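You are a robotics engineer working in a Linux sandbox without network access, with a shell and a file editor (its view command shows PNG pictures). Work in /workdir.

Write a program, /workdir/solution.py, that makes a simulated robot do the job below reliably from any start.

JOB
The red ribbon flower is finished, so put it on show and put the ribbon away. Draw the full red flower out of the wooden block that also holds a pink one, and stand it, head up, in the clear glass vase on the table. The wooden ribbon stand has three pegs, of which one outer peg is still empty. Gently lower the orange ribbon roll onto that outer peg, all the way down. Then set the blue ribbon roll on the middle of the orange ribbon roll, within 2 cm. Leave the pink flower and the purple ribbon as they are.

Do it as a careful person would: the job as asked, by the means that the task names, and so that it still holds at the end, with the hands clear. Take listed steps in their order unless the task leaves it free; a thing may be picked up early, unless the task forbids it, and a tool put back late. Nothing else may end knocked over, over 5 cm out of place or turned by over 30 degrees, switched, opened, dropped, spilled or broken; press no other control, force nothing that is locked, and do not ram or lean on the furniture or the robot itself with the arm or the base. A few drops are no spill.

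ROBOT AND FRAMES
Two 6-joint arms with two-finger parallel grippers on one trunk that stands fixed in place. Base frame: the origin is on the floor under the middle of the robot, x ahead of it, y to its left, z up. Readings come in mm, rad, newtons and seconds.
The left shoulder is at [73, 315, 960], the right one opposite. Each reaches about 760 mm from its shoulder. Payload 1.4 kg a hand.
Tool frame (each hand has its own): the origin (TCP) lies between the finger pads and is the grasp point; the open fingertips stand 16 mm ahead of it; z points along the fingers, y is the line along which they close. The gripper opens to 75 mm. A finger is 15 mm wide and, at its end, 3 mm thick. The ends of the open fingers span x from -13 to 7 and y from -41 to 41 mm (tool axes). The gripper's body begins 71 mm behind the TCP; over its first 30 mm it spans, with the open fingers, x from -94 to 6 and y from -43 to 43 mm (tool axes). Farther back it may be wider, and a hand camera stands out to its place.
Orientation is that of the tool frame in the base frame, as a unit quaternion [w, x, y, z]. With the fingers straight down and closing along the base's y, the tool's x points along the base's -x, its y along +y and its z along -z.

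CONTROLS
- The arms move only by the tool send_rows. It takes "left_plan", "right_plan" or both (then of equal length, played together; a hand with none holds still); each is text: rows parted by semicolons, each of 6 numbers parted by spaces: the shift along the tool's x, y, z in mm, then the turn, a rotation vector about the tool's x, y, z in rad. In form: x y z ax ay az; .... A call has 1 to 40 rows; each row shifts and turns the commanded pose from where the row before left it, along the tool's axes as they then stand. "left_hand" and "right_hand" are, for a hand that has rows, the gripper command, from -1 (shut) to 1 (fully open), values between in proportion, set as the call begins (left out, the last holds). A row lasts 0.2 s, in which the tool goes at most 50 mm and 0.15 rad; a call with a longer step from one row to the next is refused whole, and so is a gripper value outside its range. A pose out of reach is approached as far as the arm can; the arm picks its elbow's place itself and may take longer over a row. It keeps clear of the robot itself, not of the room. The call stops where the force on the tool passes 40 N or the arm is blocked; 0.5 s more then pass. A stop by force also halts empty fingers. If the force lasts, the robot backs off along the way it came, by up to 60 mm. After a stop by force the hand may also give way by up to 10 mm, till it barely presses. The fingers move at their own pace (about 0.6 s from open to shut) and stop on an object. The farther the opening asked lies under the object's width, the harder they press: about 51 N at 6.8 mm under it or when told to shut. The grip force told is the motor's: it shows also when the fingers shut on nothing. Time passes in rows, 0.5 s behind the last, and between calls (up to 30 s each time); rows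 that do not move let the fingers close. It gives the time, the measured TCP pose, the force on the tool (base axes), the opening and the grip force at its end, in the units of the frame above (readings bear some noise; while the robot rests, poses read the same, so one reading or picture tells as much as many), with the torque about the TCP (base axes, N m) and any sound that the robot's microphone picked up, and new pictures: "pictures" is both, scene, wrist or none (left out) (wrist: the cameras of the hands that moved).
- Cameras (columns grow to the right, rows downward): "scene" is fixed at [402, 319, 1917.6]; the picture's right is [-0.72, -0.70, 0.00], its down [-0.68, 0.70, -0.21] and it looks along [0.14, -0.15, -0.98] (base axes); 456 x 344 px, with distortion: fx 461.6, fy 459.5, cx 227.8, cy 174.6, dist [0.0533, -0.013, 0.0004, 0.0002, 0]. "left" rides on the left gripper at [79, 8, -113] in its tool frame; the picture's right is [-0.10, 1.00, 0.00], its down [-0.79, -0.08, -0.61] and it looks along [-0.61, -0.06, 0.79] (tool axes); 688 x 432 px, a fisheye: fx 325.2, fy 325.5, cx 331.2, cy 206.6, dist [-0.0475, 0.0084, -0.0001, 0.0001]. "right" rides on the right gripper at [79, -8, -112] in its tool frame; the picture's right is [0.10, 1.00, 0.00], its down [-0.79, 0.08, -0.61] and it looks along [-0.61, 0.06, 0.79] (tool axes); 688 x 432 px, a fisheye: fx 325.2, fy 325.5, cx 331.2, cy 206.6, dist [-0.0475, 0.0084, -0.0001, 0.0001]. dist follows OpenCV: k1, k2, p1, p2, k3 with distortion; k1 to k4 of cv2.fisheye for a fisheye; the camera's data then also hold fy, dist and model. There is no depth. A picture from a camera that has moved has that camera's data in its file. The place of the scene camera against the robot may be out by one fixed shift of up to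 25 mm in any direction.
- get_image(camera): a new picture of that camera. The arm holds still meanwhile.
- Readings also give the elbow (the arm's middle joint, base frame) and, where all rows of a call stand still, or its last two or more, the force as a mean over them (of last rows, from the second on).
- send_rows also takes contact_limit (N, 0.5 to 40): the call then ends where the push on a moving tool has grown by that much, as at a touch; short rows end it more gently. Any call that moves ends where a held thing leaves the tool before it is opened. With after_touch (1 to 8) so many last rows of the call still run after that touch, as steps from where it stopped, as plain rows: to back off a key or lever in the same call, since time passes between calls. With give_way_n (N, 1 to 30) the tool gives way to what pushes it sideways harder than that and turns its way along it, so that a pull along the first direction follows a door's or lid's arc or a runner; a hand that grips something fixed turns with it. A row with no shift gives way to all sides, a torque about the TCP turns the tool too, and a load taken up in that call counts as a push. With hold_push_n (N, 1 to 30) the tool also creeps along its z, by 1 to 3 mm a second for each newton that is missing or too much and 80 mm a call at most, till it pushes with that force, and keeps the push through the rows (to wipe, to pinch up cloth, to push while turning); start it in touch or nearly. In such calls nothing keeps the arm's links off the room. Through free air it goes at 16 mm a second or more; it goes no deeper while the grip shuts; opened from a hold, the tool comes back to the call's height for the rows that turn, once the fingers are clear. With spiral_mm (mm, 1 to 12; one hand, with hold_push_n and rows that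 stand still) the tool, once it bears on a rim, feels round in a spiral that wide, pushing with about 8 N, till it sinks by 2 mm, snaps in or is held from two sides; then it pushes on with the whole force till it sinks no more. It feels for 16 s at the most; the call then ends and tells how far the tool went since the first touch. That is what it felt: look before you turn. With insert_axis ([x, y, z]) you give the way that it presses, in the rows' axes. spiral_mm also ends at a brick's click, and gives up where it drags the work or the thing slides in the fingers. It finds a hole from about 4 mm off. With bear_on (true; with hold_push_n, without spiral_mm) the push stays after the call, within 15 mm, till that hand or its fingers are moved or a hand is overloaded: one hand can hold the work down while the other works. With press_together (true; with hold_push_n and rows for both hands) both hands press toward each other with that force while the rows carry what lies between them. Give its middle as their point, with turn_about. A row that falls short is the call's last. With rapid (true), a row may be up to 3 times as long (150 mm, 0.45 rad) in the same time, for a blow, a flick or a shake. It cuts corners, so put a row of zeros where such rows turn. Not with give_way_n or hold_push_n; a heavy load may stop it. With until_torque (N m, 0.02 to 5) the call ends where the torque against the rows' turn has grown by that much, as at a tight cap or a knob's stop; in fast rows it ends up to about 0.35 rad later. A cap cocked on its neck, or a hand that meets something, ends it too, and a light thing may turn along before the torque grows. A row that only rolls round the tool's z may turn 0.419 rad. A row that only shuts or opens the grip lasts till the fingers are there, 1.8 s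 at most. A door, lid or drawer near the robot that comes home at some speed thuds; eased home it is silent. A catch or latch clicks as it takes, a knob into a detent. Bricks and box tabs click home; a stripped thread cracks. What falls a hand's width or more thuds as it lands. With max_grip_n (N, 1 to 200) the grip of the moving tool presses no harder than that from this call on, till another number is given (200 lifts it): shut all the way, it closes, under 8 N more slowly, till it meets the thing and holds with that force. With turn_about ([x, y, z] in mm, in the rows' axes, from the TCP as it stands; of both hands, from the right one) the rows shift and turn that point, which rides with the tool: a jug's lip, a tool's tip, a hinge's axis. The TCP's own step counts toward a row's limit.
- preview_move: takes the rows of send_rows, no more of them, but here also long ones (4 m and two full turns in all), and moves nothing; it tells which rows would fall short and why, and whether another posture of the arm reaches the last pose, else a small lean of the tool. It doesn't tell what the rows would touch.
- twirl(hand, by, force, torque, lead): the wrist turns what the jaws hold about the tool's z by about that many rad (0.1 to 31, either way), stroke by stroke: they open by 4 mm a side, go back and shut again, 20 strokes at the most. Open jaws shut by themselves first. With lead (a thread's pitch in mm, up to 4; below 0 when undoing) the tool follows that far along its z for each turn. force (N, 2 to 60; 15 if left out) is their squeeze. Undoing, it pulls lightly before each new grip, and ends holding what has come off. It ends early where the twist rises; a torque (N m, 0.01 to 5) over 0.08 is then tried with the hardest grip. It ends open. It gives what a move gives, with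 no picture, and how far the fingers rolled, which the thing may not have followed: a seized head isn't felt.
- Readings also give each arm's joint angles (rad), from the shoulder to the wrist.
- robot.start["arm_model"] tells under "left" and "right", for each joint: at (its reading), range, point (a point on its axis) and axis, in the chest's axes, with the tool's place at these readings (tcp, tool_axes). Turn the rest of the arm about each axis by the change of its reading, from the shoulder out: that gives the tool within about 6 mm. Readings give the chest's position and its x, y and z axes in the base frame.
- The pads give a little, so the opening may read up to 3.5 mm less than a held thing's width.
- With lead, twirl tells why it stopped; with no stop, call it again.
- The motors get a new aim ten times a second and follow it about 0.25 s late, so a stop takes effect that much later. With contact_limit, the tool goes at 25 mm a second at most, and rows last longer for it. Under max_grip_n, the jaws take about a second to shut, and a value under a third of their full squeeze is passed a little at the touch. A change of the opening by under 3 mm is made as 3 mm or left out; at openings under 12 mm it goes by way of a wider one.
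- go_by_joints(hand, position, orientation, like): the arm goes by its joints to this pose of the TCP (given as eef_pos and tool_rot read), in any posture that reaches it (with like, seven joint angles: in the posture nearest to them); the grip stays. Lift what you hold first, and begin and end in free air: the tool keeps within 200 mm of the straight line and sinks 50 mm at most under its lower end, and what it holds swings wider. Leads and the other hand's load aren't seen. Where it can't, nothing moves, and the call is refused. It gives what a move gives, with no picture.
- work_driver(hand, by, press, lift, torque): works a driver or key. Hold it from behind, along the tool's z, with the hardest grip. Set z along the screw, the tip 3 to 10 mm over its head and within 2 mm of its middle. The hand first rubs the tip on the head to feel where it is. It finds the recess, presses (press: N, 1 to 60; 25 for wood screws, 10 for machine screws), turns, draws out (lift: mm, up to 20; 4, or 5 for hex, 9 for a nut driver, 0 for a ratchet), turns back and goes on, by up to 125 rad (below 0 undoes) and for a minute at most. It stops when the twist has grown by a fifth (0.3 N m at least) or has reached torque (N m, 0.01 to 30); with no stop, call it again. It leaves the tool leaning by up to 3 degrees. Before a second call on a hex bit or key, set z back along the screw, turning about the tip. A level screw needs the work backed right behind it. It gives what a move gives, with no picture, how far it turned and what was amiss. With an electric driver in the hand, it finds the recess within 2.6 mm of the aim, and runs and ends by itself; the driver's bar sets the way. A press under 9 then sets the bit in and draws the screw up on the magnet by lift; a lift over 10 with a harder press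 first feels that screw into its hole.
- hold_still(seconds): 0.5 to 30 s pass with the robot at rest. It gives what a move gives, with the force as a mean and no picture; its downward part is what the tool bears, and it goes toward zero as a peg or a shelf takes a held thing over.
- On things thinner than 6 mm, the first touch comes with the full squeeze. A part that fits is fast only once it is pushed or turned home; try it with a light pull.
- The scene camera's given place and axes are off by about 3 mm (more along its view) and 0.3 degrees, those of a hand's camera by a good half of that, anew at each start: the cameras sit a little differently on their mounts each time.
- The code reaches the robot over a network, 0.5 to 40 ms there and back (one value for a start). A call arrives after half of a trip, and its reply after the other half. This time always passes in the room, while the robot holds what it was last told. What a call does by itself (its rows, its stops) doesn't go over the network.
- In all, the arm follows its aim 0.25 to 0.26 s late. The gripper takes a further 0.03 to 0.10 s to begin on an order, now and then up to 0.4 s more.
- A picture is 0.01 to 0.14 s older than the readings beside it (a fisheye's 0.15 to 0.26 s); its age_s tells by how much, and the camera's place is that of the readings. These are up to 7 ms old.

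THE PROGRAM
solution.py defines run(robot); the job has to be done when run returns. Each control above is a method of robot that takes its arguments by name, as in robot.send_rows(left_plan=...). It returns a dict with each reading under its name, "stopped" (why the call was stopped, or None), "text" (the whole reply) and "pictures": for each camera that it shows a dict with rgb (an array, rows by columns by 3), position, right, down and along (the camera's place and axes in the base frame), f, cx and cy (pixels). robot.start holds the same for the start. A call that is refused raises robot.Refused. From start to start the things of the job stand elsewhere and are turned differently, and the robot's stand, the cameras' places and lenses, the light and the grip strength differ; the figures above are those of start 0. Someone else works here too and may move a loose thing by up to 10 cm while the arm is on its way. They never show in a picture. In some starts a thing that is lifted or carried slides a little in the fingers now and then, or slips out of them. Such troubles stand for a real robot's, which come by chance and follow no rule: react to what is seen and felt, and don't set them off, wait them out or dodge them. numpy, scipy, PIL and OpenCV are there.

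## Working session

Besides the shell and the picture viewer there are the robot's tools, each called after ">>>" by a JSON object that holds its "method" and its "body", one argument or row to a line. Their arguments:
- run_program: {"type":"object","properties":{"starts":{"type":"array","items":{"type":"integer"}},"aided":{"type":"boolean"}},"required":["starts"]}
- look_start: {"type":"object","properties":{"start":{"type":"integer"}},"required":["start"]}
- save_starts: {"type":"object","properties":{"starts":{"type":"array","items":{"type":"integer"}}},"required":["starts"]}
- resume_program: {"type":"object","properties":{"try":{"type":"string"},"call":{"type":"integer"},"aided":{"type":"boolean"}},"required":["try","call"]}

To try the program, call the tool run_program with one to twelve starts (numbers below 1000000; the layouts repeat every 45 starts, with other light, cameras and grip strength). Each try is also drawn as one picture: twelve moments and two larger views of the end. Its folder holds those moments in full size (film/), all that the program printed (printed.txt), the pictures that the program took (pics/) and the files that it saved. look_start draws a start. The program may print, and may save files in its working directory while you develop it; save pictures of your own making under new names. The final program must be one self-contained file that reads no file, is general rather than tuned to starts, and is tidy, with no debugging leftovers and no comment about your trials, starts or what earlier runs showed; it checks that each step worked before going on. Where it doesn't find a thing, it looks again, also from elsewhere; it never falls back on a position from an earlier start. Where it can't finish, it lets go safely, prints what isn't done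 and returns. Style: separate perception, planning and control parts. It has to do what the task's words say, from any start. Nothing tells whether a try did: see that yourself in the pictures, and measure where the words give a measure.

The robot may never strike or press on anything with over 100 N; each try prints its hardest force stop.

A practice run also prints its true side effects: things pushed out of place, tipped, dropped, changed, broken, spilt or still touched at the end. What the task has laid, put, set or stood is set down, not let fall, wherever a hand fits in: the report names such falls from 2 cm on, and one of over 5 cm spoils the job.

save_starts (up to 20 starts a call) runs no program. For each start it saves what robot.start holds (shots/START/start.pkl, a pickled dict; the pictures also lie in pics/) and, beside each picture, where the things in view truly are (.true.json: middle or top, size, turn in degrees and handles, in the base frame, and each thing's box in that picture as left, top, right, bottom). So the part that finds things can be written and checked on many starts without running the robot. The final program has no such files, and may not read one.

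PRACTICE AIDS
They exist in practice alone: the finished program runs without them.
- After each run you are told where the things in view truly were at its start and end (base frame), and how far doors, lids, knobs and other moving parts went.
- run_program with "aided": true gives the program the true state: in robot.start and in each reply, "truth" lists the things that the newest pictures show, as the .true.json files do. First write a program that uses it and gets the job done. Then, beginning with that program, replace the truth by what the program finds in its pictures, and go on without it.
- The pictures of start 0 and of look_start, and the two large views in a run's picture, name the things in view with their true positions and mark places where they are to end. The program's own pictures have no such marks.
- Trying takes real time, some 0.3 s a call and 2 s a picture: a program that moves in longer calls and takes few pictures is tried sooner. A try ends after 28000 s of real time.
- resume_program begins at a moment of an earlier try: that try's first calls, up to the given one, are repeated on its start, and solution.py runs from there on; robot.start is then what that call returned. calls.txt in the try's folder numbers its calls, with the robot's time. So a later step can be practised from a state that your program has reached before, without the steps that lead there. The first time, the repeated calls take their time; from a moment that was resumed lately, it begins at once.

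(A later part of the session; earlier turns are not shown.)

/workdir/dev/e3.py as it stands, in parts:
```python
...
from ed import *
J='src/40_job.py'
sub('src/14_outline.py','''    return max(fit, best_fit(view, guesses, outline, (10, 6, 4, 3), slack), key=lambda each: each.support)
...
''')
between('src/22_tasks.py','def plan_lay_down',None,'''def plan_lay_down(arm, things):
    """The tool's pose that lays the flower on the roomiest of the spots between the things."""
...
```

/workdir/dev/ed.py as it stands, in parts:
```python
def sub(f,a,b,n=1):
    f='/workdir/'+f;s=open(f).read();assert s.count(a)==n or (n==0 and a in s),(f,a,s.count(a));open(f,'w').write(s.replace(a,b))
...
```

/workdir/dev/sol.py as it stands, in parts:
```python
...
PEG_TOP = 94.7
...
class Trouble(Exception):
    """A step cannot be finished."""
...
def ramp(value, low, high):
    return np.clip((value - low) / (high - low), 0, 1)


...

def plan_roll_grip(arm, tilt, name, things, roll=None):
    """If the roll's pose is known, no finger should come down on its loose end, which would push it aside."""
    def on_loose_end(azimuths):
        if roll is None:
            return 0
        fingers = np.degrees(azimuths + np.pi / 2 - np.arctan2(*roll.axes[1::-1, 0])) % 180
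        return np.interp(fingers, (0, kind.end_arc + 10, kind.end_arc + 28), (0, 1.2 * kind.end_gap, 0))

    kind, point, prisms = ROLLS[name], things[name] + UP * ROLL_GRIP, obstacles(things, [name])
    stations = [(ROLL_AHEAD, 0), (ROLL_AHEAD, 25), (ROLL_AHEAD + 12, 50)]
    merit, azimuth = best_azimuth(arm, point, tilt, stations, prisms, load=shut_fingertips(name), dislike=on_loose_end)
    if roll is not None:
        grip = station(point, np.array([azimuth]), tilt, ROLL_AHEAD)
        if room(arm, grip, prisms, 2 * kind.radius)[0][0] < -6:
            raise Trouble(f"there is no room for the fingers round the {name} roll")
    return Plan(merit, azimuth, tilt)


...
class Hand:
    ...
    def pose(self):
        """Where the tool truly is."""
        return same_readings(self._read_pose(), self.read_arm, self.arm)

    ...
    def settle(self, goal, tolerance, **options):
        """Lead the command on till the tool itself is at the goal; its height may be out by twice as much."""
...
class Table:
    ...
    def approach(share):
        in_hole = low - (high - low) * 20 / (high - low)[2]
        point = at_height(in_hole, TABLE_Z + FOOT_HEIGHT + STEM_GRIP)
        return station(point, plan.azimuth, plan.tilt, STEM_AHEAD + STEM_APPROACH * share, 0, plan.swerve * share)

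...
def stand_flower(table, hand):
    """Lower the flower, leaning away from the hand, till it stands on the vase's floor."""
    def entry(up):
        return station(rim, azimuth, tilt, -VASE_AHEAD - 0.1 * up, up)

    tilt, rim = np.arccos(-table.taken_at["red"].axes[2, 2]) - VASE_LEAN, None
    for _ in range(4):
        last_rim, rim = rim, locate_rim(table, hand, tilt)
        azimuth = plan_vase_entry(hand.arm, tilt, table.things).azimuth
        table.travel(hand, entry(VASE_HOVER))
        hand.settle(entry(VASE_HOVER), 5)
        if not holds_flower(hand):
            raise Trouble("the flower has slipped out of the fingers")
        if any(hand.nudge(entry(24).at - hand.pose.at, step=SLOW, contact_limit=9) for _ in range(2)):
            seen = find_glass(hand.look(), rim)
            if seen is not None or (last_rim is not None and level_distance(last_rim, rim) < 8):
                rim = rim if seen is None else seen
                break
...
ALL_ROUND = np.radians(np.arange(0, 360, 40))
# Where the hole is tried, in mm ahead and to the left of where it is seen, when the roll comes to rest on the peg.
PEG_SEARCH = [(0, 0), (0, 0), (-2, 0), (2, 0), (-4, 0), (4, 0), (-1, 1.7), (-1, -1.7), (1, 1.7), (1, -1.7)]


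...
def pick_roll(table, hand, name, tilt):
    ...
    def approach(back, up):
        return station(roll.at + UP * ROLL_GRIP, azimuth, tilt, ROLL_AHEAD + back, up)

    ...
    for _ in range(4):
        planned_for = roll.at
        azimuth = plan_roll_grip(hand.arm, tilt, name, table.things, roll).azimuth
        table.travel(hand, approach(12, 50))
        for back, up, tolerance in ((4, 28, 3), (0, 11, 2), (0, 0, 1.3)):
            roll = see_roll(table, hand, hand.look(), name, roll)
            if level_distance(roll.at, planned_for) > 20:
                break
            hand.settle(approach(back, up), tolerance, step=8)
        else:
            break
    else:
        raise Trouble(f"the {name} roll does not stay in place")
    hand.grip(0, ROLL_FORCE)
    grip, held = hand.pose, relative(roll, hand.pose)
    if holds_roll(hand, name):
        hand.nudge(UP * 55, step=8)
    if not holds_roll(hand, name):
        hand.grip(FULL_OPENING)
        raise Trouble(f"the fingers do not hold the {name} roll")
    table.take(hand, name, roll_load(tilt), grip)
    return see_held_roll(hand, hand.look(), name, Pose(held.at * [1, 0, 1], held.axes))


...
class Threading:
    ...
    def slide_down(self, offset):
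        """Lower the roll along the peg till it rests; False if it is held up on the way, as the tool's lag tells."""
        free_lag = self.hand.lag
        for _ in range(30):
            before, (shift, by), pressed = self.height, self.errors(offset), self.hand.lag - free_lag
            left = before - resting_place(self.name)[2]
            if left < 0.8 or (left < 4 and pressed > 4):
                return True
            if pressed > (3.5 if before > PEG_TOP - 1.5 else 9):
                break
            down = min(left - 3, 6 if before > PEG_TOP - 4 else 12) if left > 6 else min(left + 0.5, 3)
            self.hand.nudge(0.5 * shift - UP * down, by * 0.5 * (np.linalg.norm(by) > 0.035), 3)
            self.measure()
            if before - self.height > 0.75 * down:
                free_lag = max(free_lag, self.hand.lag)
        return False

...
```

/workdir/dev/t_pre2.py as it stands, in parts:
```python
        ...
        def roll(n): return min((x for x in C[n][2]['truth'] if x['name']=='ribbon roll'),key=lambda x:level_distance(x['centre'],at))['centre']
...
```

```bash
cd /workdir/dev; python - <<'EOF'
from ed import *
sub('src/22_tasks.py','''def plan_roll_grip(arm, tilt, name, things, roll=None):
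    """If the roll's pose is known, no finger should come down on its loose end, which would push it aside."""
    def on_loose_end(azimuths):
        if roll is None:
            return 0
        fingers = np.degrees(azimuths + np.pi / 2 - np.arctan2(*roll.axes[1::-1, 0])) % 180
        return np.interp(fingers, (0, kind.end_arc + 10, kind.end_arc + 28), (0, 1.2 * kind.end_gap, 0))
''','''def plan_roll_grip(arm, tilt, name, things, roll=None, barred=()):
    """If the roll's pose is known, no finger should come down on its loose end, nor from near a barred azimuth."""
    def dislike(azimuths):
        if roll is None:
            return 0
        fingers = np.degrees(azimuths + np.pi / 2 - np.arctan2(*roll.axes[1::-1, 0])) % 180
        on_loose_end = np.interp(fingers, (0, kind.end_arc + 10, kind.end_arc + 28), (0, 1.2 * kind.end_gap, 0))
        return on_loose_end + sum(40 * np.exp(-((azimuths - each) / 0.4) ** 2) for each in barred)
''')
sub('src/22_tasks.py','dislike=on_loose_end)','dislike=dislike)')
sub('src/40_job.py','''    for _ in range(4):
        planned_for = roll.at
        azimuth = plan_roll_grip(hand.arm, tilt, name, table.things, roll).azimuth
''','''    barred = []
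    for _ in range(4):
        planned_for = roll.at
        azimuth = plan_roll_grip(hand.arm, tilt, name, table.things, roll, barred).azimuth
''')
sub('src/40_job.py','''            hand.settle(approach(back, up), tolerance, step=8)
        else:
            break
    else:
        raise Trouble(f"the {name} roll does not stay in place")
''','''            hand.settle(approach(back, up), tolerance, step=8)
            if np.linalg.norm(hand.pose.at - approach(back, up).at) > 12:
                barred.append(azimuth)
                break
        else:
            break
    else:
        raise Trouble(f"the fingers do not get round the {name} roll")
''')
sub('src/40_job.py','''# Where the hole is tried, in mm ahead and to the left of where it is seen, when the roll comes to rest on the peg.
PEG_SEARCH = [(0, 0), (0, 0), (-2, 0), (2, 0), (-4, 0), (4, 0), (-1, 1.7), (-1, -1.7), (1, 1.7), (1, -1.7)]
''','''# Where the hole is aimed, try by try, in mm ahead and to the left of the peg.  The camera judges distance least
# well, and the arm creeps outward as it comes down, so the first tries fall a little short.
PEG_SEARCH = [(-0.9, 0), (-2.4, 0), (0.5, 0), (-4, 0), (-1, 0), (2.5, 0), (-2, 1.7), (-2, -1.7), (0, 1.7), (0, -1.7)]
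''')
sub('src/40_job.py','''            if pressed > (3.5 if before > PEG_TOP - 1.5 else 9):
                break
''','''            if pressed > (3.5 if -1.5 < before - PEG_TOP < 2 else 9):
                break
            if before < PEG_TOP - 3:
                shift *= ramp(np.linalg.norm(shift), 0.7, 3)
''')
EOF
./build.sh; cd ..; export OMP_NUM_THREADS=1; python dev/replay.py 028_start84; python dev/fake.py 'range(45)'; awk 'length>120' dev/sol.py
```

```text
replayed 142 of 142
 10        rows 577 cpu 6 gap 1 /draw_flow leeway 3 /draw_flow 
```

>>> {"method": "run_program", "body": {
  "starts": [4566,4544,4567,4558,4545,4571,4551,4525,4527,4528,4530,4531]
}}

```text
start 4566: the program ran to its end; ended at 219 s after 142 calls; force stops 0; side effects: none; picture: runs/037_start4566/film.png
truly, at the start (base frame, mm): finished flower middle [471.0, 280.0, 868.0], turned -90.0 degrees; glass vase middle [353.0, 169.0, 825.0], turned 131.0 degrees; ribbon roll middle [319.0, -178.0, 772.0], turned 65.0 degrees; third ribbon stand peg top [480.0, -165.0, 776.0], turned -90.0 degrees; ribbon roll middle [336.0, -55.0, 772.0], turned 60.0 degrees; glued petal middle [333.0, 303.0, 955.0], its own corners [[336.0, 292.0, 951.0], [345.0, 305.0, 965.0], [332.0, 315.0, 964.0], [323.0, 302.0, 950.0]], 78% lying open; finished flower middle [321.0, 280.0, 868.0], turned -90.0 degrees; glued petal middle [455.0, 306.0, 953.0], its own corners [[465.0, 303.0, 949.0], [458.0, 318.0, 962.0], [443.0, 311.0, 961.0], [450.0, 297.0, 948.0]], 86% lying open; glued petal middle [305.0, 306.0, 954.0], its own corners [[315.0, 303.0, 949.0], [308.0, 318.0, 962.0], [293.0, 311.0, 962.0], [300.0, 296.0, 949.0]], 84% lying open; glued petal middle [316.0, 300.0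, 966.0], its own corners [[324.0, 297.0, 959.0], [323.0, 303.0, 979.0], [307.0, 303.0, 978.0], [308.0, 296.0, 958.0]], 42% lying open; glued petal middle [439.0, 284.0, 954.0], its own corners [[446.0, 291.0, 949.0], [431.0, 293.0, 963.0], [429.0, 277.0, 962.0], [445.0, 275.0, 949.0]], 83% lying open; glued petal middle [345.0, 276.0, 956.0], its own corners [[337.0, 269.0, 950.0], [352.0, 267.0, 965.0], [354.0, 283.0, 966.0], [340.0, 285.0, 950.0]], 80% lying open; glued petal middle [336.0, 280.0, 967.0], its own corners [[333.0, 272.0, 959.0], [339.0, 272.0, 979.0], [338.0, 288.0, 979.0], [333.0, 288.0, 959.0]], 37% lying open; glued petal middle [466.0, 299.0, 966.0], its own corners [[475.0, 296.0, 959.0], [474.0, 302.0, 979.0], [457.0, 302.0, 978.0], [458.0, 296.0, 958.0]], 40% lying open; glued petal middle [483.0, 303.0, 956.0], its own corners [[486.0, 293.0, 951.0], [494.0, 305.0, 965.0], [480.0, 315.0, 965.0], [472.0, 303.0, 950.0]], 77% lying open; flower stand middle [400.0, 280.0, 785.0], turned -90.0 degrees
truly, at the end (base frame, mm): finished flower middle [365.0, 180.0, 858.0], turned -131.0 degrees; glass vase middle [353.0, 169.0, 825.0], turned 131.0 degrees; ribbon roll middle [481.0, -166.0, 788.0], turned 48.0 degrees; third ribbon stand peg top [480.0, -165.0, 776.0], turned -90.0 degrees; ribbon roll middle [481.0, -166.0, 814.0], turned 50.0 degrees; glued petal middle [304.0, 306.0, 953.0], its own corners [[315.0, 303.0, 949.0], [307.0, 318.0, 962.0], [292.0, 311.0, 961.0], [300.0, 297.0, 949.0]], 85% lying open; glued petal middle [315.0, 300.0, 966.0], its own corners [[324.0, 297.0, 959.0], [323.0, 303.0, 979.0], [306.0, 303.0, 978.0], [307.0, 297.0, 958.0]], 41% lying open; glued petal middle [333.0, 303.0, 955.0], its own corners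 [[336.0, 292.0, 951.0], [345.0, 305.0, 965.0], [331.0, 315.0, 964.0], [323.0, 303.0, 950.0]], 79% lying open; glued petal middle [288.0, 284.0, 954.0], its own corners [[296.0, 291.0, 949.0], [280.0, 293.0, 962.0], [278.0, 277.0, 962.0], [294.0, 275.0, 949.0]], 84% lying open; glued petal middle [335.0, 280.0, 967.0], its own corners [[332.0, 272.0, 959.0], [338.0, 272.0, 979.0], [338.0, 289.0, 979.0], [332.0, 289.0, 959.0]], 39% lying open; glued petal middle [314.0, 261.0, 966.0], its own corners [[306.0, 265.0, 958.0], [305.0, 259.0, 978.0], [322.0, 258.0, 979.0], [323.0, 263.0, 959.0]], 38% lying open; glued petal middle [344.0, 276.0, 956.0], its own corners [[337.0, 269.0, 950.0], [351.0, 267.0, 965.0], [353.0, 283.0, 966.0], [339.0, 286.0, 950.0]], 80% lying open; glued petal middle [300.0, 257.0, 954.0], its own corners [[297.0, 267.0, 948.0], [288.0, 254.0, 963.0], [302.0, 245.0, 963.0], [311.0, 258.0, 950.0]], 83% lying open; finished flower middle [320.0, 280.0, 868.0], turned -90.0 degrees; glued petal middle [325.0, 254.0, 956.0], its own corners [[316.0, 258.0, 950.0], [320.0, 243.0, 964.0], [336.0, 249.0, 965.0], [331.0, 263.0, 951.0]], 79% lying open; glued petal middle [375.0, 229.0, 934.0], its own corners [[383.0, 227.0, 926.0], [378.0, 243.0, 939.0], [367.0, 234.0, 946.0], [372.0, 217.0, 934.0]], 76% lying open

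start 4544: the program ran to its end; ended at 200 s after 128 calls; force stops 0; side effects: none; picture: runs/037_start4544/film.png
truly, at the start (base frame, mm): finished flower middle [521.0, 330.0, 868.0], turned -90.0 degrees; glass vase middle [374.0, 117.0, 825.0], turned 108.0 degrees; ribbon roll middle [369.0, -228.0, 772.0], turned -132.0 degrees; third ribbon stand peg top [530.0, -115.0, 776.0], turned -90.0 degrees; ribbon roll middle [375.0, -1.0, 772.0], turned -146.0 degrees; ribbon end middle [388.0, -244.0, 773.0], its own corners [[357.0, -253.0, 760.0], [401.0, -215.0, 760.0], [401.0, -215.0, 785.0], [357.0, -253.0, 785.0]], 14% lying open; glued petal middle [355.0, 356.0, 954.0], its own corners [[365.0, 353.0, 949.0], [358.0, 368.0, 962.0], [343.0, 361.0, 962.0], [350.0, 346.0, 949.0]], 84% lying open; glued petal middle [383.0, 353.0, 955.0], its own corners [[386.0, 342.0, 951.0], [395.0, 355.0, 965.0], [382.0, 365.0, 964.0], [373.0, 352.0, 950.0]], 78% lying open; glued petal middle [366.0, 350.0, 966.0], its own corners [[374.0, 347.0, 959.0], [373.0, 353.0, 979.0], [357.0, 353.0, 978.0], [358.0, 346.0, 958.0]], 42% lying open; finished flower middle [371.0, 330.0, 868.0], turned -90.0 degrees; glued petal middle [339.0, 333.0, 954.0], its own corners [[346.0, 341.0, 949.0], [331.0, 343.0, 963.0], [329.0, 326.0, 962.0], [345.0, 324.0, 949.0]], 84% lying open; glued petal middle [346.0, 330.0, 965.0], its own corners [[350.0, 338.0, 958.0], [343.0, 338.0, 977.0], [343.0, 322.0, 977.0], [350.0, 322.0, 958.0]], 44% lying open; glued petal middle [386.0, 330.0, 967.0], its own corners [[383.0, 322.0, 959.0], [389.0, 322.0, 979.0], [388.0, 338.0, 979.0], [383.0, 338.0, 959.0]], 37% lying open; glued petal middle [395.0, 326.0, 956.0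], its own corners [[387.0, 319.0, 950.0], [402.0, 317.0, 965.0], [404.0, 333.0, 966.0], [390.0, 335.0, 950.0]], 80% lying open; glued petal middle [351.0, 306.0, 954.0], its own corners [[348.0, 316.0, 948.0], [339.0, 304.0, 963.0], [353.0, 294.0, 963.0], [362.0, 308.0, 950.0]], 82% lying open; glued petal middle [365.0, 311.0, 966.0], its own corners [[357.0, 314.0, 958.0], [356.0, 308.0, 978.0], [372.0, 307.0, 979.0], [374.0, 313.0, 959.0]], 38% lying open
truly, at the end (base frame, mm): finished flower middle [389.0, 123.0, 858.0], turned -6.0 degrees; glass vase middle [374.0, 117.0, 825.0], turned 108.0 degrees; ribbon roll middle [531.0, -114.0, 788.0], turned -60.0 degrees; third ribbon stand peg top [530.0, -115.0, 776.0], turned -90.0 degrees; ribbon roll middle [530.0, -116.0, 813.0], turned 177.0 degrees; glued petal middle [355.0, 356.0, 954.0], its own corners [[365.0, 353.0, 949.0], [358.0, 368.0, 962.0], [343.0, 361.0, 962.0], [350.0, 346.0, 949.0]], 85% lying open; glued petal middle [339.0, 333.0, 954.0], its own corners [[346.0, 341.0, 949.0], [331.0, 343.0, 963.0], [328.0, 326.0, 962.0], [345.0, 324.0, 949.0]], 84% lying open; glued petal middle [366.0, 350.0, 966.0], its own corners [[374.0, 347.0, 959.0], [373.0, 353.0, 979.0], [357.0, 352.0, 978.0], [358.0, 346.0, 958.0]], 42% lying open; glued petal middle [346.0, 330.0, 965.0], its own corners [[350.0, 338.0, 958.0], [343.0, 338.0, 977.0], [343.0, 322.0, 977.0], [350.0, 322.0, 958.0]], 44% lying open; glued petal middle [383.0, 353.0, 955.0], its own corners [[386.0, 342.0, 951.0], [395.0, 355.0, 965.0], [382.0, 365.0, 964.0], [373.0, 352.0, 950.0]], 78% lying open; glued petal middle [351.0, 306.0, 954.0], its own corners [[348.0, 316.0, 948.0], [339.0, 304.0, 963.0], [353.0, 294.0, 963.0],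 [362.0, 308.0, 950.0]], 83% lying open; glued petal middle [386.0, 330.0, 967.0], its own corners [[383.0, 322.0, 959.0], [389.0, 322.0, 979.0], [388.0, 338.0, 979.0], [383.0, 338.0, 959.0]], 36% lying open; glued petal middle [365.0, 311.0, 966.0], its own corners [[357.0, 314.0, 958.0], [356.0, 308.0, 978.0], [372.0, 307.0, 979.0], [374.0, 313.0, 959.0]], 39% lying open; glued petal middle [395.0, 326.0, 956.0], its own corners [[387.0, 319.0, 950.0], [402.0, 317.0, 965.0], [404.0, 333.0, 966.0], [390.0, 335.0, 950.0]], 80% lying open; glued petal middle [376.0, 304.0, 955.0], its own corners [[366.0, 307.0, 950.0], [371.0, 292.0, 964.0], [387.0, 298.0, 965.0], [382.0, 313.0, 951.0]], 81% lying open; finished flower middle [371.0, 330.0, 868.0], turned -90.0 degrees

start 4567: the program ran to its end; ended at 228 s after 141 calls; force stops 0; side effects: none; picture: runs/037_start4567/film.png
truly, at the start (base frame, mm): finished flower middle [471.0, 280.0, 868.0], turned -90.0 degrees; glass vase middle [390.0, 182.0, 825.0], turned -79.0 degrees; ribbon roll middle [377.0, -292.0, 772.0], turned 24.0 degrees; third ribbon stand peg top [480.0, -165.0, 776.0], turned -90.0 degrees; ribbon roll middle [344.0, -163.0, 772.0], turned 100.0 degrees; ribbon end middle [366.0, -270.0, 773.0], its own corners [[399.0, -274.0, 760.0], [342.0, -291.0, 760.0], [342.0, -291.0, 785.0], [399.0, -274.0, 785.0]], 14% lying open; glued petal middle [333.0, 303.0, 955.0], its own corners [[336.0, 292.0, 951.0], [345.0, 305.0, 965.0], [332.0, 315.0, 964.0], [323.0, 302.0, 950.0]], 78% lying open; finished flower middle [321.0, 280.0, 868.0], turned -90.0 degrees; glued petal middle [455.0, 306.0, 953.0], its own corners [[465.0, 303.0, 949.0], [458.0, 318.0,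 962.0], [443.0, 311.0, 961.0], [450.0, 297.0, 948.0]], 86% lying open; glued petal middle [305.0, 306.0, 954.0], its own corners [[315.0, 303.0, 949.0], [308.0, 318.0, 962.0], [293.0, 311.0, 962.0], [300.0, 296.0, 949.0]], 84% lying open; glued petal middle [316.0, 300.0, 966.0], its own corners [[324.0, 297.0, 959.0], [323.0, 303.0, 979.0], [307.0, 303.0, 978.0], [308.0, 296.0, 958.0]], 43% lying open; glued petal middle [439.0, 284.0, 954.0], its own corners [[446.0, 291.0, 949.0], [431.0, 293.0, 963.0], [429.0, 277.0, 962.0], [445.0, 275.0, 949.0]], 83% lying open; glued petal middle [345.0, 276.0, 956.0], its own corners [[337.0, 269.0, 950.0], [352.0, 267.0, 965.0], [354.0, 283.0, 966.0], [340.0, 285.0, 950.0]], 79% lying open; glued petal middle [336.0, 280.0, 967.0], its own corners [[333.0, 272.0, 959.0], [339.0, 272.0, 979.0], [338.0, 289.0, 979.0], [333.0, 289.0, 959.0]], 37% lying open; glued petal middle [466.0, 299.0, 966.0], its own corners [[475.0, 296.0, 959.0], [474.0, 302.0, 979.0], [457.0, 302.0, 978.0], [458.0, 296.0, 958.0]], 40% lying open; glued petal middle [483.0, 303.0, 956.0], its own corners [[486.0, 293.0, 951.0], [494.0, 305.0, 965.0], [480.0, 315.0, 965.0], [472.0, 303.0, 950.0]], 77% lying open
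truly, at the end (base frame, mm): finished flower middle [405.0, 187.0, 858.0], turned 3.0 degrees; glass vase middle [390.0, 182.0, 825.0], turned -79.0 degrees; ribbon roll middle [480.0, -166.0, 788.0], turned 117.0 degrees; third ribbon stand peg top [480.0, -165.0, 776.0], turned -90.0 degrees; ribbon roll middle [479.0, -165.0, 813.0], turned 174.0 degrees; glued petal middle [304.0, 306.0, 954.0], its own corners [[315.0, 303.0, 949.0], [308.0, 318.0, 962.0], [293.0, 311.0, 962.0], [300.0, 296.0, 949.0]], 86% lying open; glued petal middle [316.0, 300.0, 966.0], its own corners [[324.0, 297.0, 959.0], [323.0, 303.0, 979.0], [307.0, 303.0, 978.0], [308.0, 296.0, 958.0]], 41% lying open; glued petal middle [289.0, 283.0, 954.0], its own corners [[296.0, 291.0, 949.0], [281.0, 293.0, 963.0], [278.0, 276.0, 962.0], [295.0, 274.0, 949.0]], 84% lying open; glued petal middle [333.0, 303.0, 955.0], its own corners [[336.0, 292.0, 951.0], [345.0, 305.0, 965.0], [331.0, 315.0, 964.0], [323.0, 302.0, 950.0]], 77% lying open; glued petal middle [296.0, 280.0, 965.0], its own corners [[300.0, 288.0, 958.0], [293.0, 288.0, 977.0], [293.0, 272.0, 977.0], [300.0, 272.0, 958.0]], 44% lying open; glued petal middle [335.0, 280.0, 967.0], its own corners [[333.0, 272.0, 959.0], [338.0, 272.0, 979.0], [338.0, 288.0, 979.0], [333.0, 288.0, 959.0]], 37% lying open; glued petal middle [315.0, 261.0, 966.0], its own corners [[307.0, 264.0, 958.0], [306.0, 258.0, 978.0], [322.0, 257.0, 979.0], [324.0, 263.0, 959.0]], 39% lying open; glued petal middle [344.0, 276.0, 956.0], its own corners [[337.0, 269.0, 950.0], [352.0, 267.0, 965.0], [354.0, 283.0, 966.0], [340.0, 285.0, 950.0]], 80% lying open; glued petal middle [301.0, 256.0, 954.0], its own corners [[298.0, 266.0, 948.0], [289.0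, 254.0, 963.0], [303.0, 244.0, 963.0], [312.0, 258.0, 950.0]], 83% lying open; finished flower middle [320.0, 280.0, 868.0], turned -90.0 degrees; glued petal middle [326.0, 254.0, 955.0], its own corners [[316.0, 257.0, 950.0], [321.0, 242.0, 964.0], [336.0, 248.0, 965.0], [332.0, 263.0, 951.0]], 81% lying open

start 4558: the program ran to its end; ended at 272 s after 172 calls; force stops 0; side effects: none; picture: runs/037_start4558/film.png
truly, at the start (base frame, mm): finished flower middle [671.0, 280.0, 868.0], turned -90.0 degrees; glass vase middle [564.0, 55.0, 825.0], turned -112.0 degrees; ribbon roll middle [586.0, -196.0, 772.0], turned 135.0 degrees; third ribbon stand peg top [680.0, -165.0, 776.0], turned -90.0 degrees; ribbon roll middle [541.0, -77.0, 772.0], turned -128.0 degrees; glued petal middle [489.0, 283.0, 954.0], its own corners [[496.0, 291.0, 949.0], [481.0, 293.0, 963.0], [479.0, 276.0, 962.0], [495.0, 274.0, 949.0]], 84% lying open; glued petal middle [496.0, 280.0, 965.0], its own corners [[500.0, 288.0, 958.0], [493.0, 288.0, 977.0], [493.0, 272.0, 977.0], [500.0, 272.0, 958.0]], 44% lying open; glued petal middle [505.0, 306.0, 954.0], its own corners [[515.0, 303.0, 949.0], [508.0, 318.0, 962.0], [493.0, 311.0, 962.0], [500.0, 296.0, 949.0]], 84% lying open; glued petal middle [501.0, 256.0, 954.0], its own corners [[498.0, 266.0, 948.0], [489.0, 254.0, 963.0], [503.0, 244.0, 963.0], [512.0, 258.0, 950.0]], 82% lying open; finished flower middle [521.0, 280.0, 868.0], turned -90.0 degrees; ribbon end middle [569.0, -214.0, 773.0], its own corners [[562.0, -182.0, 760.0], [597.0, -229.0, 760.0], [597.0, -229.0, 785.0], [562.0, -182.0, 785.0]], 16% lying open; glued petal middle [516.0, 300.0, 966.0], its own corners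 [[524.0, 297.0, 959.0], [523.0, 303.0, 979.0], [507.0, 303.0, 978.0], [508.0, 296.0, 958.0]], 42% lying open; glued petal middle [515.0, 261.0, 966.0], its own corners [[507.0, 264.0, 958.0], [506.0, 258.0, 978.0], [522.0, 257.0, 979.0], [524.0, 263.0, 959.0]], 38% lying open; glued petal middle [526.0, 254.0, 955.0], its own corners [[516.0, 257.0, 950.0], [521.0, 242.0, 964.0], [537.0, 248.0, 965.0], [532.0, 263.0, 951.0]], 81% lying open; glued petal middle [533.0, 303.0, 955.0], its own corners [[536.0, 292.0, 951.0], [545.0, 305.0, 965.0], [532.0, 315.0, 964.0], [523.0, 302.0, 950.0]], 78% lying open; glued petal middle [536.0, 280.0, 967.0], its own corners [[533.0, 272.0, 959.0], [539.0, 272.0, 979.0], [538.0, 288.0, 979.0], [533.0, 288.0, 959.0]], 37% lying open
truly, at the end (base frame, mm): finished flower middle [577.0, 46.0, 858.0], turned -57.0 degrees; glass vase middle [564.0, 55.0, 825.0], turned -112.0 degrees; ribbon roll middle [685.0, -166.0, 788.0], turned 106.0 degrees; third ribbon stand peg top [684.0, -165.0, 776.0], turned -89.0 degrees; ribbon roll middle [685.0, -165.0, 813.0], turned 173.0 degrees; glued petal middle [503.0, 306.0, 953.0], its own corners [[513.0, 303.0, 949.0], [506.0, 318.0, 962.0], [491.0, 311.0, 961.0], [498.0, 296.0, 949.0]], 84% lying open; glued petal middle [487.0, 283.0, 953.0], its own corners [[494.0, 291.0, 948.0], [479.0, 293.0, 962.0], [477.0, 276.0, 962.0], [493.0, 274.0, 949.0]], 84% lying open; glued petal middle [495.0, 280.0, 965.0], its own corners [[498.0, 288.0, 957.0], [491.0, 288.0, 977.0], [491.0, 272.0, 977.0], [498.0, 272.0, 957.0]], 44% lying open; glued petal middle [514.0, 300.0, 966.0], its own corners [[523.0, 297.0, 959.0], [521.0, 303.0, 979.0], [505.0, 303.0, 978.0], [506.0, 296.0, 958.0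]], 41% lying open; glued petal middle [531.0, 303.0, 956.0], its own corners [[534.0, 292.0, 951.0], [543.0, 305.0, 965.0], [530.0, 315.0, 964.0], [521.0, 302.0, 950.0]], 79% lying open; glued petal middle [499.0, 256.0, 954.0], its own corners [[496.0, 266.0, 948.0], [487.0, 254.0, 963.0], [501.0, 244.0, 963.0], [510.0, 258.0, 950.0]], 80% lying open; glued petal middle [513.0, 261.0, 966.0], its own corners [[505.0, 264.0, 958.0], [504.0, 258.0, 978.0], [520.0, 257.0, 979.0], [522.0, 263.0, 959.0]], 41% lying open; glued petal middle [534.0, 280.0, 967.0], its own corners [[531.0, 272.0, 959.0], [537.0, 272.0, 979.0], [536.0, 288.0, 979.0], [531.0, 288.0, 959.0]], 35% lying open; finished flower middle [519.0, 280.0, 868.0], turned -90.0 degrees; glued petal middle [524.0, 254.0, 955.0], its own corners [[514.0, 257.0, 950.0], [519.0, 242.0, 964.0], [535.0, 248.0, 965.0], [530.0, 263.0, 951.0]], 80% lying open; glued petal middle [543.0, 276.0, 956.0], its own corners [[535.0, 269.0, 950.0], [550.0, 267.0, 965.0], [552.0, 283.0, 966.0], [538.0, 285.0, 950.0]], 79% lying open

start 4545: the program ran to its end; ended at 311 s after 191 calls; force stops 0; side effects: none; picture: runs/037_start4545/film.png
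truly, at the start (base frame, mm): finished flower middle [671.0, 480.0, 868.0], turned -90.0 degrees; glass vase middle [564.0, 234.0, 825.0], turned -84.0 degrees; ribbon roll middle [576.0, -68.0, 772.0], turned -24.0 degrees; third ribbon stand peg top [680.0, 35.0, 776.0], turned -90.0 degrees; ribbon roll middle [544.0, 133.0, 772.0], turned -34.0 degrees; glued petal middle [489.0, 483.0, 954.0], its own corners [[496.0, 491.0, 949.0], [481.0, 493.0, 963.0], [479.0, 476.0, 962.0], [495.0, 474.0, 949.0]], 84% lying open; glued petal middle [505.0, 506.0, 954.0], its own corners [[515.0, 503.0, 949.0], [508.0, 518.0, 962.0], [493.0, 511.0, 962.0], [500.0, 496.0, 949.0]], 84% lying open; glued petal middle [496.0, 480.0, 965.0], its own corners [[500.0, 488.0, 958.0], [493.0, 488.0, 977.0], [493.0, 472.0, 977.0], [500.0, 472.0, 958.0]], 44% lying open; glued petal middle [516.0, 500.0, 966.0], its own corners [[524.0, 497.0, 959.0], [523.0, 503.0, 979.0], [507.0, 503.0, 978.0], [508.0, 496.0, 958.0]], 42% lying open; finished flower middle [521.0, 480.0, 868.0], turned -90.0 degrees; glued petal middle [501.0, 456.0, 954.0], its own corners [[498.0, 466.0, 948.0], [489.0, 454.0, 963.0], [503.0, 444.0, 963.0], [512.0, 458.0, 950.0]], 82% lying open; glued petal middle [533.0, 503.0, 955.0], its own corners [[536.0, 492.0, 951.0], [545.0, 505.0, 965.0], [532.0, 515.0, 964.0], [523.0, 502.0, 950.0]], 78% lying open; glued petal middle [515.0, 461.0, 966.0], its own corners [[507.0, 464.0, 958.0], [506.0, 458.0, 978.0], [522.0, 457.0, 979.0], [524.0, 463.0, 959.0]], 38% lying open; glued petal middle [536.0, 480.0, 967.0], its own corners [[533.0, 472.0, 959.0], [539.0, 472.0, 979.0], [538.0, 488.0, 979.0], [533.0, 488.0, 959.0]], 37% lying open; glued petal middle [526.0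, 454.0, 955.0], its own corners [[516.0, 457.0, 950.0], [521.0, 442.0, 964.0], [537.0, 448.0, 965.0], [532.0, 463.0, 951.0]], 81% lying open; glued petal middle [545.0, 476.0, 956.0], its own corners [[537.0, 469.0, 950.0], [552.0, 467.0, 965.0], [554.0, 483.0, 966.0], [540.0, 485.0, 950.0]], 80% lying open
truly, at the end (base frame, mm): finished flower middle [580.0, 233.0, 858.0], turned -158.0 degrees; glass vase middle [564.0, 234.0, 825.0], turned -84.0 degrees; ribbon roll middle [683.0, 31.0, 788.0], turned 38.0 degrees; third ribbon stand peg top [684.0, 32.0, 776.0], turned -89.0 degrees; ribbon roll middle [684.0, 31.0, 814.0], turned -51.0 degrees; glued petal middle [488.0, 483.0, 954.0], its own corners [[496.0, 491.0, 949.0], [480.0, 492.0, 963.0], [478.0, 476.0, 962.0], [494.0, 474.0, 949.0]], 82% lying open; glued petal middle [496.0, 480.0, 965.0], its own corners [[499.0, 488.0, 958.0], [492.0, 488.0, 977.0], [492.0, 471.0, 977.0], [499.0, 471.0, 958.0]], 44% lying open; glued petal middle [500.0, 456.0, 954.0], its own corners [[497.0, 466.0, 948.0], [488.0, 453.0, 963.0], [502.0, 444.0, 963.0], [511.0, 457.0, 950.0]], 83% lying open; glued petal middle [504.0, 506.0, 954.0], its own corners [[515.0, 503.0, 949.0], [507.0, 517.0, 962.0], [492.0, 510.0, 962.0], [499.0, 496.0, 949.0]], 83% lying open; glued petal middle [514.0, 460.0, 966.0], its own corners [[506.0, 464.0, 958.0], [505.0, 458.0, 978.0], [522.0, 457.0, 979.0], [523.0, 463.0, 959.0]], 38% lying open; glued petal middle [515.0, 499.0, 966.0], its own corners [[524.0, 496.0, 959.0], [523.0, 502.0, 979.0], [506.0, 502.0, 978.0], [507.0, 496.0, 958.0]], 41% lying open; glued petal middle [525.0, 453.0, 955.0], its own corners [[516.0, 457.0, 950.0], [520.0, 442.0, 964.0], [536.0, 448.0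, 965.0], [531.0, 462.0, 951.0]], 81% lying open; glued petal middle [535.0, 480.0, 967.0], its own corners [[532.0, 471.0, 959.0], [538.0, 471.0, 979.0], [537.0, 488.0, 979.0], [532.0, 488.0, 959.0]], 39% lying open; glued petal middle [533.0, 502.0, 955.0], its own corners [[536.0, 492.0, 951.0], [544.0, 505.0, 965.0], [531.0, 514.0, 964.0], [522.0, 502.0, 950.0]], 78% lying open; finished flower middle [520.0, 480.0, 868.0], turned -90.0 degrees; glued petal middle [544.0, 476.0, 956.0], its own corners [[536.0, 468.0, 950.0], [551.0, 466.0, 965.0], [553.0, 483.0, 966.0], [539.0, 485.0, 950.0]], 79% lying open

start 4571: the program ran to its end; ended at 216 s after 135 calls; force stops 0; side effects: none; picture: runs/037_start4571/film.png
truly, at the start (base frame, mm): finished flower middle [671.0, 380.0, 868.0], turned -90.0 degrees; glass vase middle [572.0, 154.0, 825.0], turned -28.0 degrees; ribbon roll middle [529.0, -185.0, 772.0], turned 151.0 degrees; third ribbon stand peg top [680.0, -65.0, 776.0], turned -90.0 degrees; ribbon roll middle [564.0, 27.0, 772.0], turned 167.0 degrees; ribbon end middle [518.0, -207.0, 773.0], its own corners [[502.0, -179.0, 760.0], [549.0, -214.0, 760.0], [549.0, -214.0, 785.0], [502.0, -179.0, 785.0]], 16% lying open; glued petal middle [504.0, 410.0, 953.0], its own corners [[515.0, 407.0, 949.0], [508.0, 422.0, 961.0], [493.0, 415.0, 961.0], [500.0, 400.0, 948.0]], 86% lying open; glued petal middle [488.0, 388.0, 953.0], its own corners [[496.0, 395.0, 948.0], [480.0, 397.0, 962.0], [478.0, 381.0, 962.0], [494.0, 378.0, 949.0]], 85% lying open; glued petal middle [496.0, 385.0, 965.0], its own corners [[499.0, 393.0, 957.0], [492.0, 394.0, 976.0], [492.0, 377.0, 977.0], [499.0, 376.0, 958.0]], 46% lying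 open; glued petal middle [515.0, 404.0, 966.0], its own corners [[524.0, 401.0, 958.0], [523.0, 407.0, 978.0], [507.0, 407.0, 977.0], [507.0, 400.0, 958.0]], 42% lying open; finished flower middle [520.0, 382.0, 868.0], turned -91.0 degrees; glued petal middle [533.0, 406.0, 955.0], its own corners [[536.0, 396.0, 950.0], [545.0, 409.0, 964.0], [531.0, 418.0, 964.0], [523.0, 406.0, 949.0]], 81% lying open; glued petal middle [500.0, 361.0, 954.0], its own corners [[497.0, 370.0, 949.0], [488.0, 358.0, 963.0], [502.0, 349.0, 963.0], [511.0, 362.0, 950.0]], 83% lying open; glued petal middle [514.0, 365.0, 967.0], its own corners [[506.0, 369.0, 958.0], [505.0, 363.0, 978.0], [521.0, 362.0, 979.0], [523.0, 367.0, 959.0]], 35% lying open; glued petal middle [535.0, 384.0, 967.0], its own corners [[532.0, 376.0, 959.0], [538.0, 376.0, 979.0], [537.0, 393.0, 979.0], [532.0, 392.0, 959.0]], 39% lying open; glued petal middle [525.0, 358.0, 956.0], its own corners [[515.0, 361.0, 950.0], [520.0, 347.0, 965.0], [535.0, 352.0, 966.0], [531.0, 367.0, 951.0]], 79% lying open
truly, at the end (base frame, mm): finished flower middle [587.0, 147.0, 858.0], turned -51.0 degrees; glass vase middle [572.0, 154.0, 825.0], turned -28.0 degrees; ribbon roll middle [681.0, -65.0, 788.0], turned 116.0 degrees; third ribbon stand peg top [680.0, -65.0, 776.0], turned -90.0 degrees; ribbon roll middle [681.0, -65.0, 813.0], turned 148.0 degrees; glued petal middle [488.0, 388.0, 953.0], its own corners [[495.0, 395.0, 948.0], [480.0, 397.0, 962.0], [477.0, 381.0, 962.0], [494.0, 379.0, 949.0]], 84% lying open; glued petal middle [504.0, 410.0, 953.0], its own corners [[515.0, 407.0, 949.0], [507.0, 422.0, 961.0], [492.0, 415.0, 961.0], [499.0, 400.0, 948.0]], 85% lying open; glued petal middle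 [515.0, 404.0, 966.0], its own corners [[524.0, 401.0, 958.0], [523.0, 407.0, 978.0], [506.0, 407.0, 977.0], [507.0, 401.0, 958.0]], 42% lying open; glued petal middle [500.0, 361.0, 954.0], its own corners [[497.0, 371.0, 949.0], [488.0, 359.0, 963.0], [501.0, 349.0, 963.0], [511.0, 362.0, 950.0]], 79% lying open; glued petal middle [513.0, 365.0, 967.0], its own corners [[506.0, 369.0, 958.0], [504.0, 363.0, 978.0], [521.0, 362.0, 979.0], [522.0, 367.0, 959.0]], 35% lying open; glued petal middle [533.0, 406.0, 955.0], its own corners [[535.0, 396.0, 950.0], [544.0, 409.0, 964.0], [531.0, 419.0, 964.0], [522.0, 406.0, 949.0]], 81% lying open; glued petal middle [534.0, 384.0, 967.0], its own corners [[531.0, 376.0, 959.0], [537.0, 376.0, 979.0], [537.0, 393.0, 979.0], [532.0, 392.0, 959.0]], 38% lying open; glued petal middle [525.0, 358.0, 956.0], its own corners [[515.0, 361.0, 951.0], [519.0, 347.0, 965.0], [535.0, 352.0, 966.0], [531.0, 367.0, 951.0]], 77% lying open; finished flower middle [520.0, 382.0, 868.0], turned -91.0 degrees; glued petal middle [543.0, 380.0, 956.0], its own corners [[536.0, 373.0, 951.0], [550.0, 371.0, 965.0], [553.0, 387.0, 966.0], [539.0, 389.0, 950.0]], 77% lying open

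start 4551: the program ran to its end; ended at 202 s after 131 calls; force stops 0; side effects: none; picture: runs/037_start4551/film.png
truly, at the start (base frame, mm): finished flower middle [671.0, 380.0, 868.0], turned -90.0 degrees; glass vase middle [524.0, 219.0, 825.0], turned 127.0 degrees; ribbon roll middle [577.0, -138.0, 772.0], turned -9.0 degrees; third ribbon stand peg top [680.0, -65.0, 776.0], turned -90.0 degrees; ribbon roll middle [591.0, 74.0, 772.0], turned -2.0 degrees; glued petal middle [505.0, 406.0, 954.0], its own corners [[515.0, 403.0, 949.0], [508.0, 418.0, 962.0], [493.0, 411.0, 962.0], [500.0, 396.0, 949.0]], 84% lying open; glued petal middle [489.0, 384.0, 954.0], its own corners [[496.0, 391.0, 949.0], [481.0, 393.0, 963.0], [479.0, 376.0, 962.0], [495.0, 374.0, 949.0]], 82% lying open; ribbon end middle [580.0, -114.0, 773.0], its own corners [[605.0, -135.0, 760.0], [549.0, -118.0, 760.0], [548.0, -118.0, 785.0], [605.0, -135.0, 785.0]], 16% lying open; glued petal middle [496.0, 380.0, 965.0], its own corners [[500.0, 389.0, 958.0], [493.0, 389.0, 977.0], [493.0, 372.0, 977.0], [500.0, 372.0, 958.0]], 44% lying open; glued petal middle [516.0, 400.0, 966.0], its own corners [[524.0, 397.0, 959.0], [523.0, 403.0, 979.0], [507.0, 403.0, 978.0], [508.0, 396.0, 958.0]], 43% lying open; finished flower middle [521.0, 380.0, 868.0], turned -90.0 degrees; glued petal middle [533.0, 403.0, 955.0], its own corners [[536.0, 392.0, 951.0], [545.0, 405.0, 965.0], [532.0, 415.0, 964.0], [523.0, 403.0, 950.0]], 78% lying open; glued petal middle [501.0, 356.0, 954.0], its own corners [[498.0, 366.0, 948.0], [489.0, 354.0, 963.0], [503.0, 344.0, 963.0], [512.0, 358.0, 950.0]], 82% lying open; glued petal middle [515.0, 361.0, 966.0],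 its own corners [[507.0, 365.0, 958.0], [506.0, 359.0, 978.0], [522.0, 358.0, 979.0], [524.0, 363.0, 959.0]], 41% lying open; glued petal middle [536.0, 380.0, 967.0], its own corners [[533.0, 372.0, 959.0], [539.0, 372.0, 979.0], [538.0, 389.0, 979.0], [533.0, 389.0, 959.0]], 37% lying open; glued petal middle [526.0, 354.0, 956.0], its own corners [[516.0, 357.0, 950.0], [521.0, 343.0, 964.0], [537.0, 348.0, 965.0], [532.0, 363.0, 951.0]], 81% lying open
truly, at the end (base frame, mm): finished flower middle [539.0, 225.0, 858.0], turned -14.0 degrees; glass vase middle [524.0, 218.0, 825.0], turned 126.0 degrees; ribbon roll middle [680.0, -65.0, 788.0], turned -77.0 degrees; third ribbon stand peg top [681.0, -65.0, 776.0], turned -90.0 degrees; ribbon roll middle [682.0, -66.0, 813.0], turned -17.0 degrees; glued petal middle [488.0, 383.0, 954.0], its own corners [[496.0, 391.0, 949.0], [480.0, 393.0, 963.0], [478.0, 376.0, 962.0], [494.0, 374.0, 949.0]], 86% lying open; glued petal middle [496.0, 380.0, 965.0], its own corners [[499.0, 388.0, 958.0], [493.0, 388.0, 977.0], [492.0, 372.0, 977.0], [499.0, 372.0, 958.0]], 43% lying open; glued petal middle [504.0, 406.0, 954.0], its own corners [[515.0, 403.0, 949.0], [507.0, 418.0, 962.0], [492.0, 411.0, 962.0], [500.0, 396.0, 949.0]], 85% lying open; glued petal middle [515.0, 400.0, 966.0], its own corners [[524.0, 396.0, 959.0], [523.0, 403.0, 979.0], [506.0, 402.0, 978.0], [507.0, 396.0, 958.0]], 43% lying open; glued petal middle [501.0, 356.0, 954.0], its own corners [[497.0, 366.0, 948.0], [489.0, 354.0, 963.0], [502.0, 344.0, 963.0], [512.0, 358.0, 950.0]], 83% lying open; glued petal middle [514.0, 361.0, 966.0], its own corners [[507.0, 364.0, 958.0], [505.0, 358.0, 978.0], [522.0, 357.0, 979.0], [523.0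, 363.0, 959.0]], 38% lying open; glued petal middle [533.0, 402.0, 955.0], its own corners [[536.0, 392.0, 951.0], [545.0, 405.0, 965.0], [531.0, 414.0, 964.0], [523.0, 402.0, 950.0]], 78% lying open; glued petal middle [535.0, 380.0, 967.0], its own corners [[532.0, 372.0, 959.0], [538.0, 372.0, 979.0], [538.0, 388.0, 979.0], [532.0, 388.0, 959.0]], 38% lying open; glued petal middle [526.0, 354.0, 955.0], its own corners [[516.0, 357.0, 950.0], [520.0, 342.0, 964.0], [536.0, 348.0, 965.0], [531.0, 363.0, 951.0]], 81% lying open; finished flower middle [520.0, 380.0, 868.0], turned -90.0 degrees; glued petal middle [544.0, 376.0, 956.0], its own corners [[537.0, 369.0, 950.0], [551.0, 366.0, 965.0], [553.0, 383.0, 966.0], [539.0, 385.0, 950.0]], 78% lying open

start 4525: the program ran to its end; ended at 251 s after 165 calls; force stops 0; side effects: none; picture: runs/037_start4525/film.png
truly, at the start (base frame, mm): finished flower middle [671.0, 280.0, 868.0], turned -90.0 degrees; glass vase middle [526.0, 105.0, 825.0], turned 61.0 degrees; ribbon roll middle [582.0, -251.0, 772.0], turned 170.0 degrees; third ribbon stand peg top [680.0, -165.0, 776.0], turned -90.0 degrees; ribbon roll middle [511.0, -140.0, 772.0], turned 124.0 degrees; glued petal middle [489.0, 283.0, 954.0], its own corners [[496.0, 291.0, 949.0], [481.0, 293.0, 963.0], [479.0, 276.0, 962.0], [495.0, 274.0, 949.0]], 84% lying open; glued petal middle [496.0, 280.0, 965.0], its own corners [[500.0, 288.0, 958.0], [493.0, 288.0, 977.0], [493.0, 272.0, 977.0], [500.0, 272.0, 958.0]], 44% lying open; glued petal middle [505.0, 306.0, 954.0], its own corners [[515.0, 303.0, 949.0], [508.0, 318.0, 962.0], [493.0, 311.0, 962.0], [500.0, 296.0, 949.0]], 84% lying open; glued petal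 middle [501.0, 256.0, 954.0], its own corners [[498.0, 266.0, 948.0], [489.0, 254.0, 963.0], [503.0, 244.0, 963.0], [512.0, 258.0, 950.0]], 82% lying open; ribbon end middle [578.0, -275.0, 773.0], its own corners [[554.0, -254.0, 760.0], [610.0, -272.0, 760.0], [610.0, -272.0, 785.0], [554.0, -254.0, 785.0]], 16% lying open; finished flower middle [521.0, 280.0, 868.0], turned -90.0 degrees; ribbon end middle [484.0, -132.0, 773.0], its own corners [[495.0, -116.0, 760.0], [479.0, -149.0, 760.0], [480.0, -150.0, 785.0], [495.0, -116.0, 785.0]], 17% lying open; glued petal middle [516.0, 300.0, 966.0], its own corners [[524.0, 297.0, 959.0], [523.0, 303.0, 979.0], [507.0, 303.0, 978.0], [508.0, 296.0, 958.0]], 42% lying open; glued petal middle [515.0, 261.0, 966.0], its own corners [[507.0, 264.0, 958.0], [506.0, 258.0, 978.0], [522.0, 257.0, 979.0], [524.0, 263.0, 959.0]], 38% lying open; glued petal middle [526.0, 254.0, 955.0], its own corners [[516.0, 257.0, 950.0], [521.0, 242.0, 964.0], [537.0, 248.0, 965.0], [532.0, 263.0, 951.0]], 81% lying open; glued petal middle [533.0, 303.0, 955.0], its own corners [[536.0, 292.0, 951.0], [545.0, 305.0, 965.0], [532.0, 315.0, 964.0], [523.0, 302.0, 950.0]], 78% lying open
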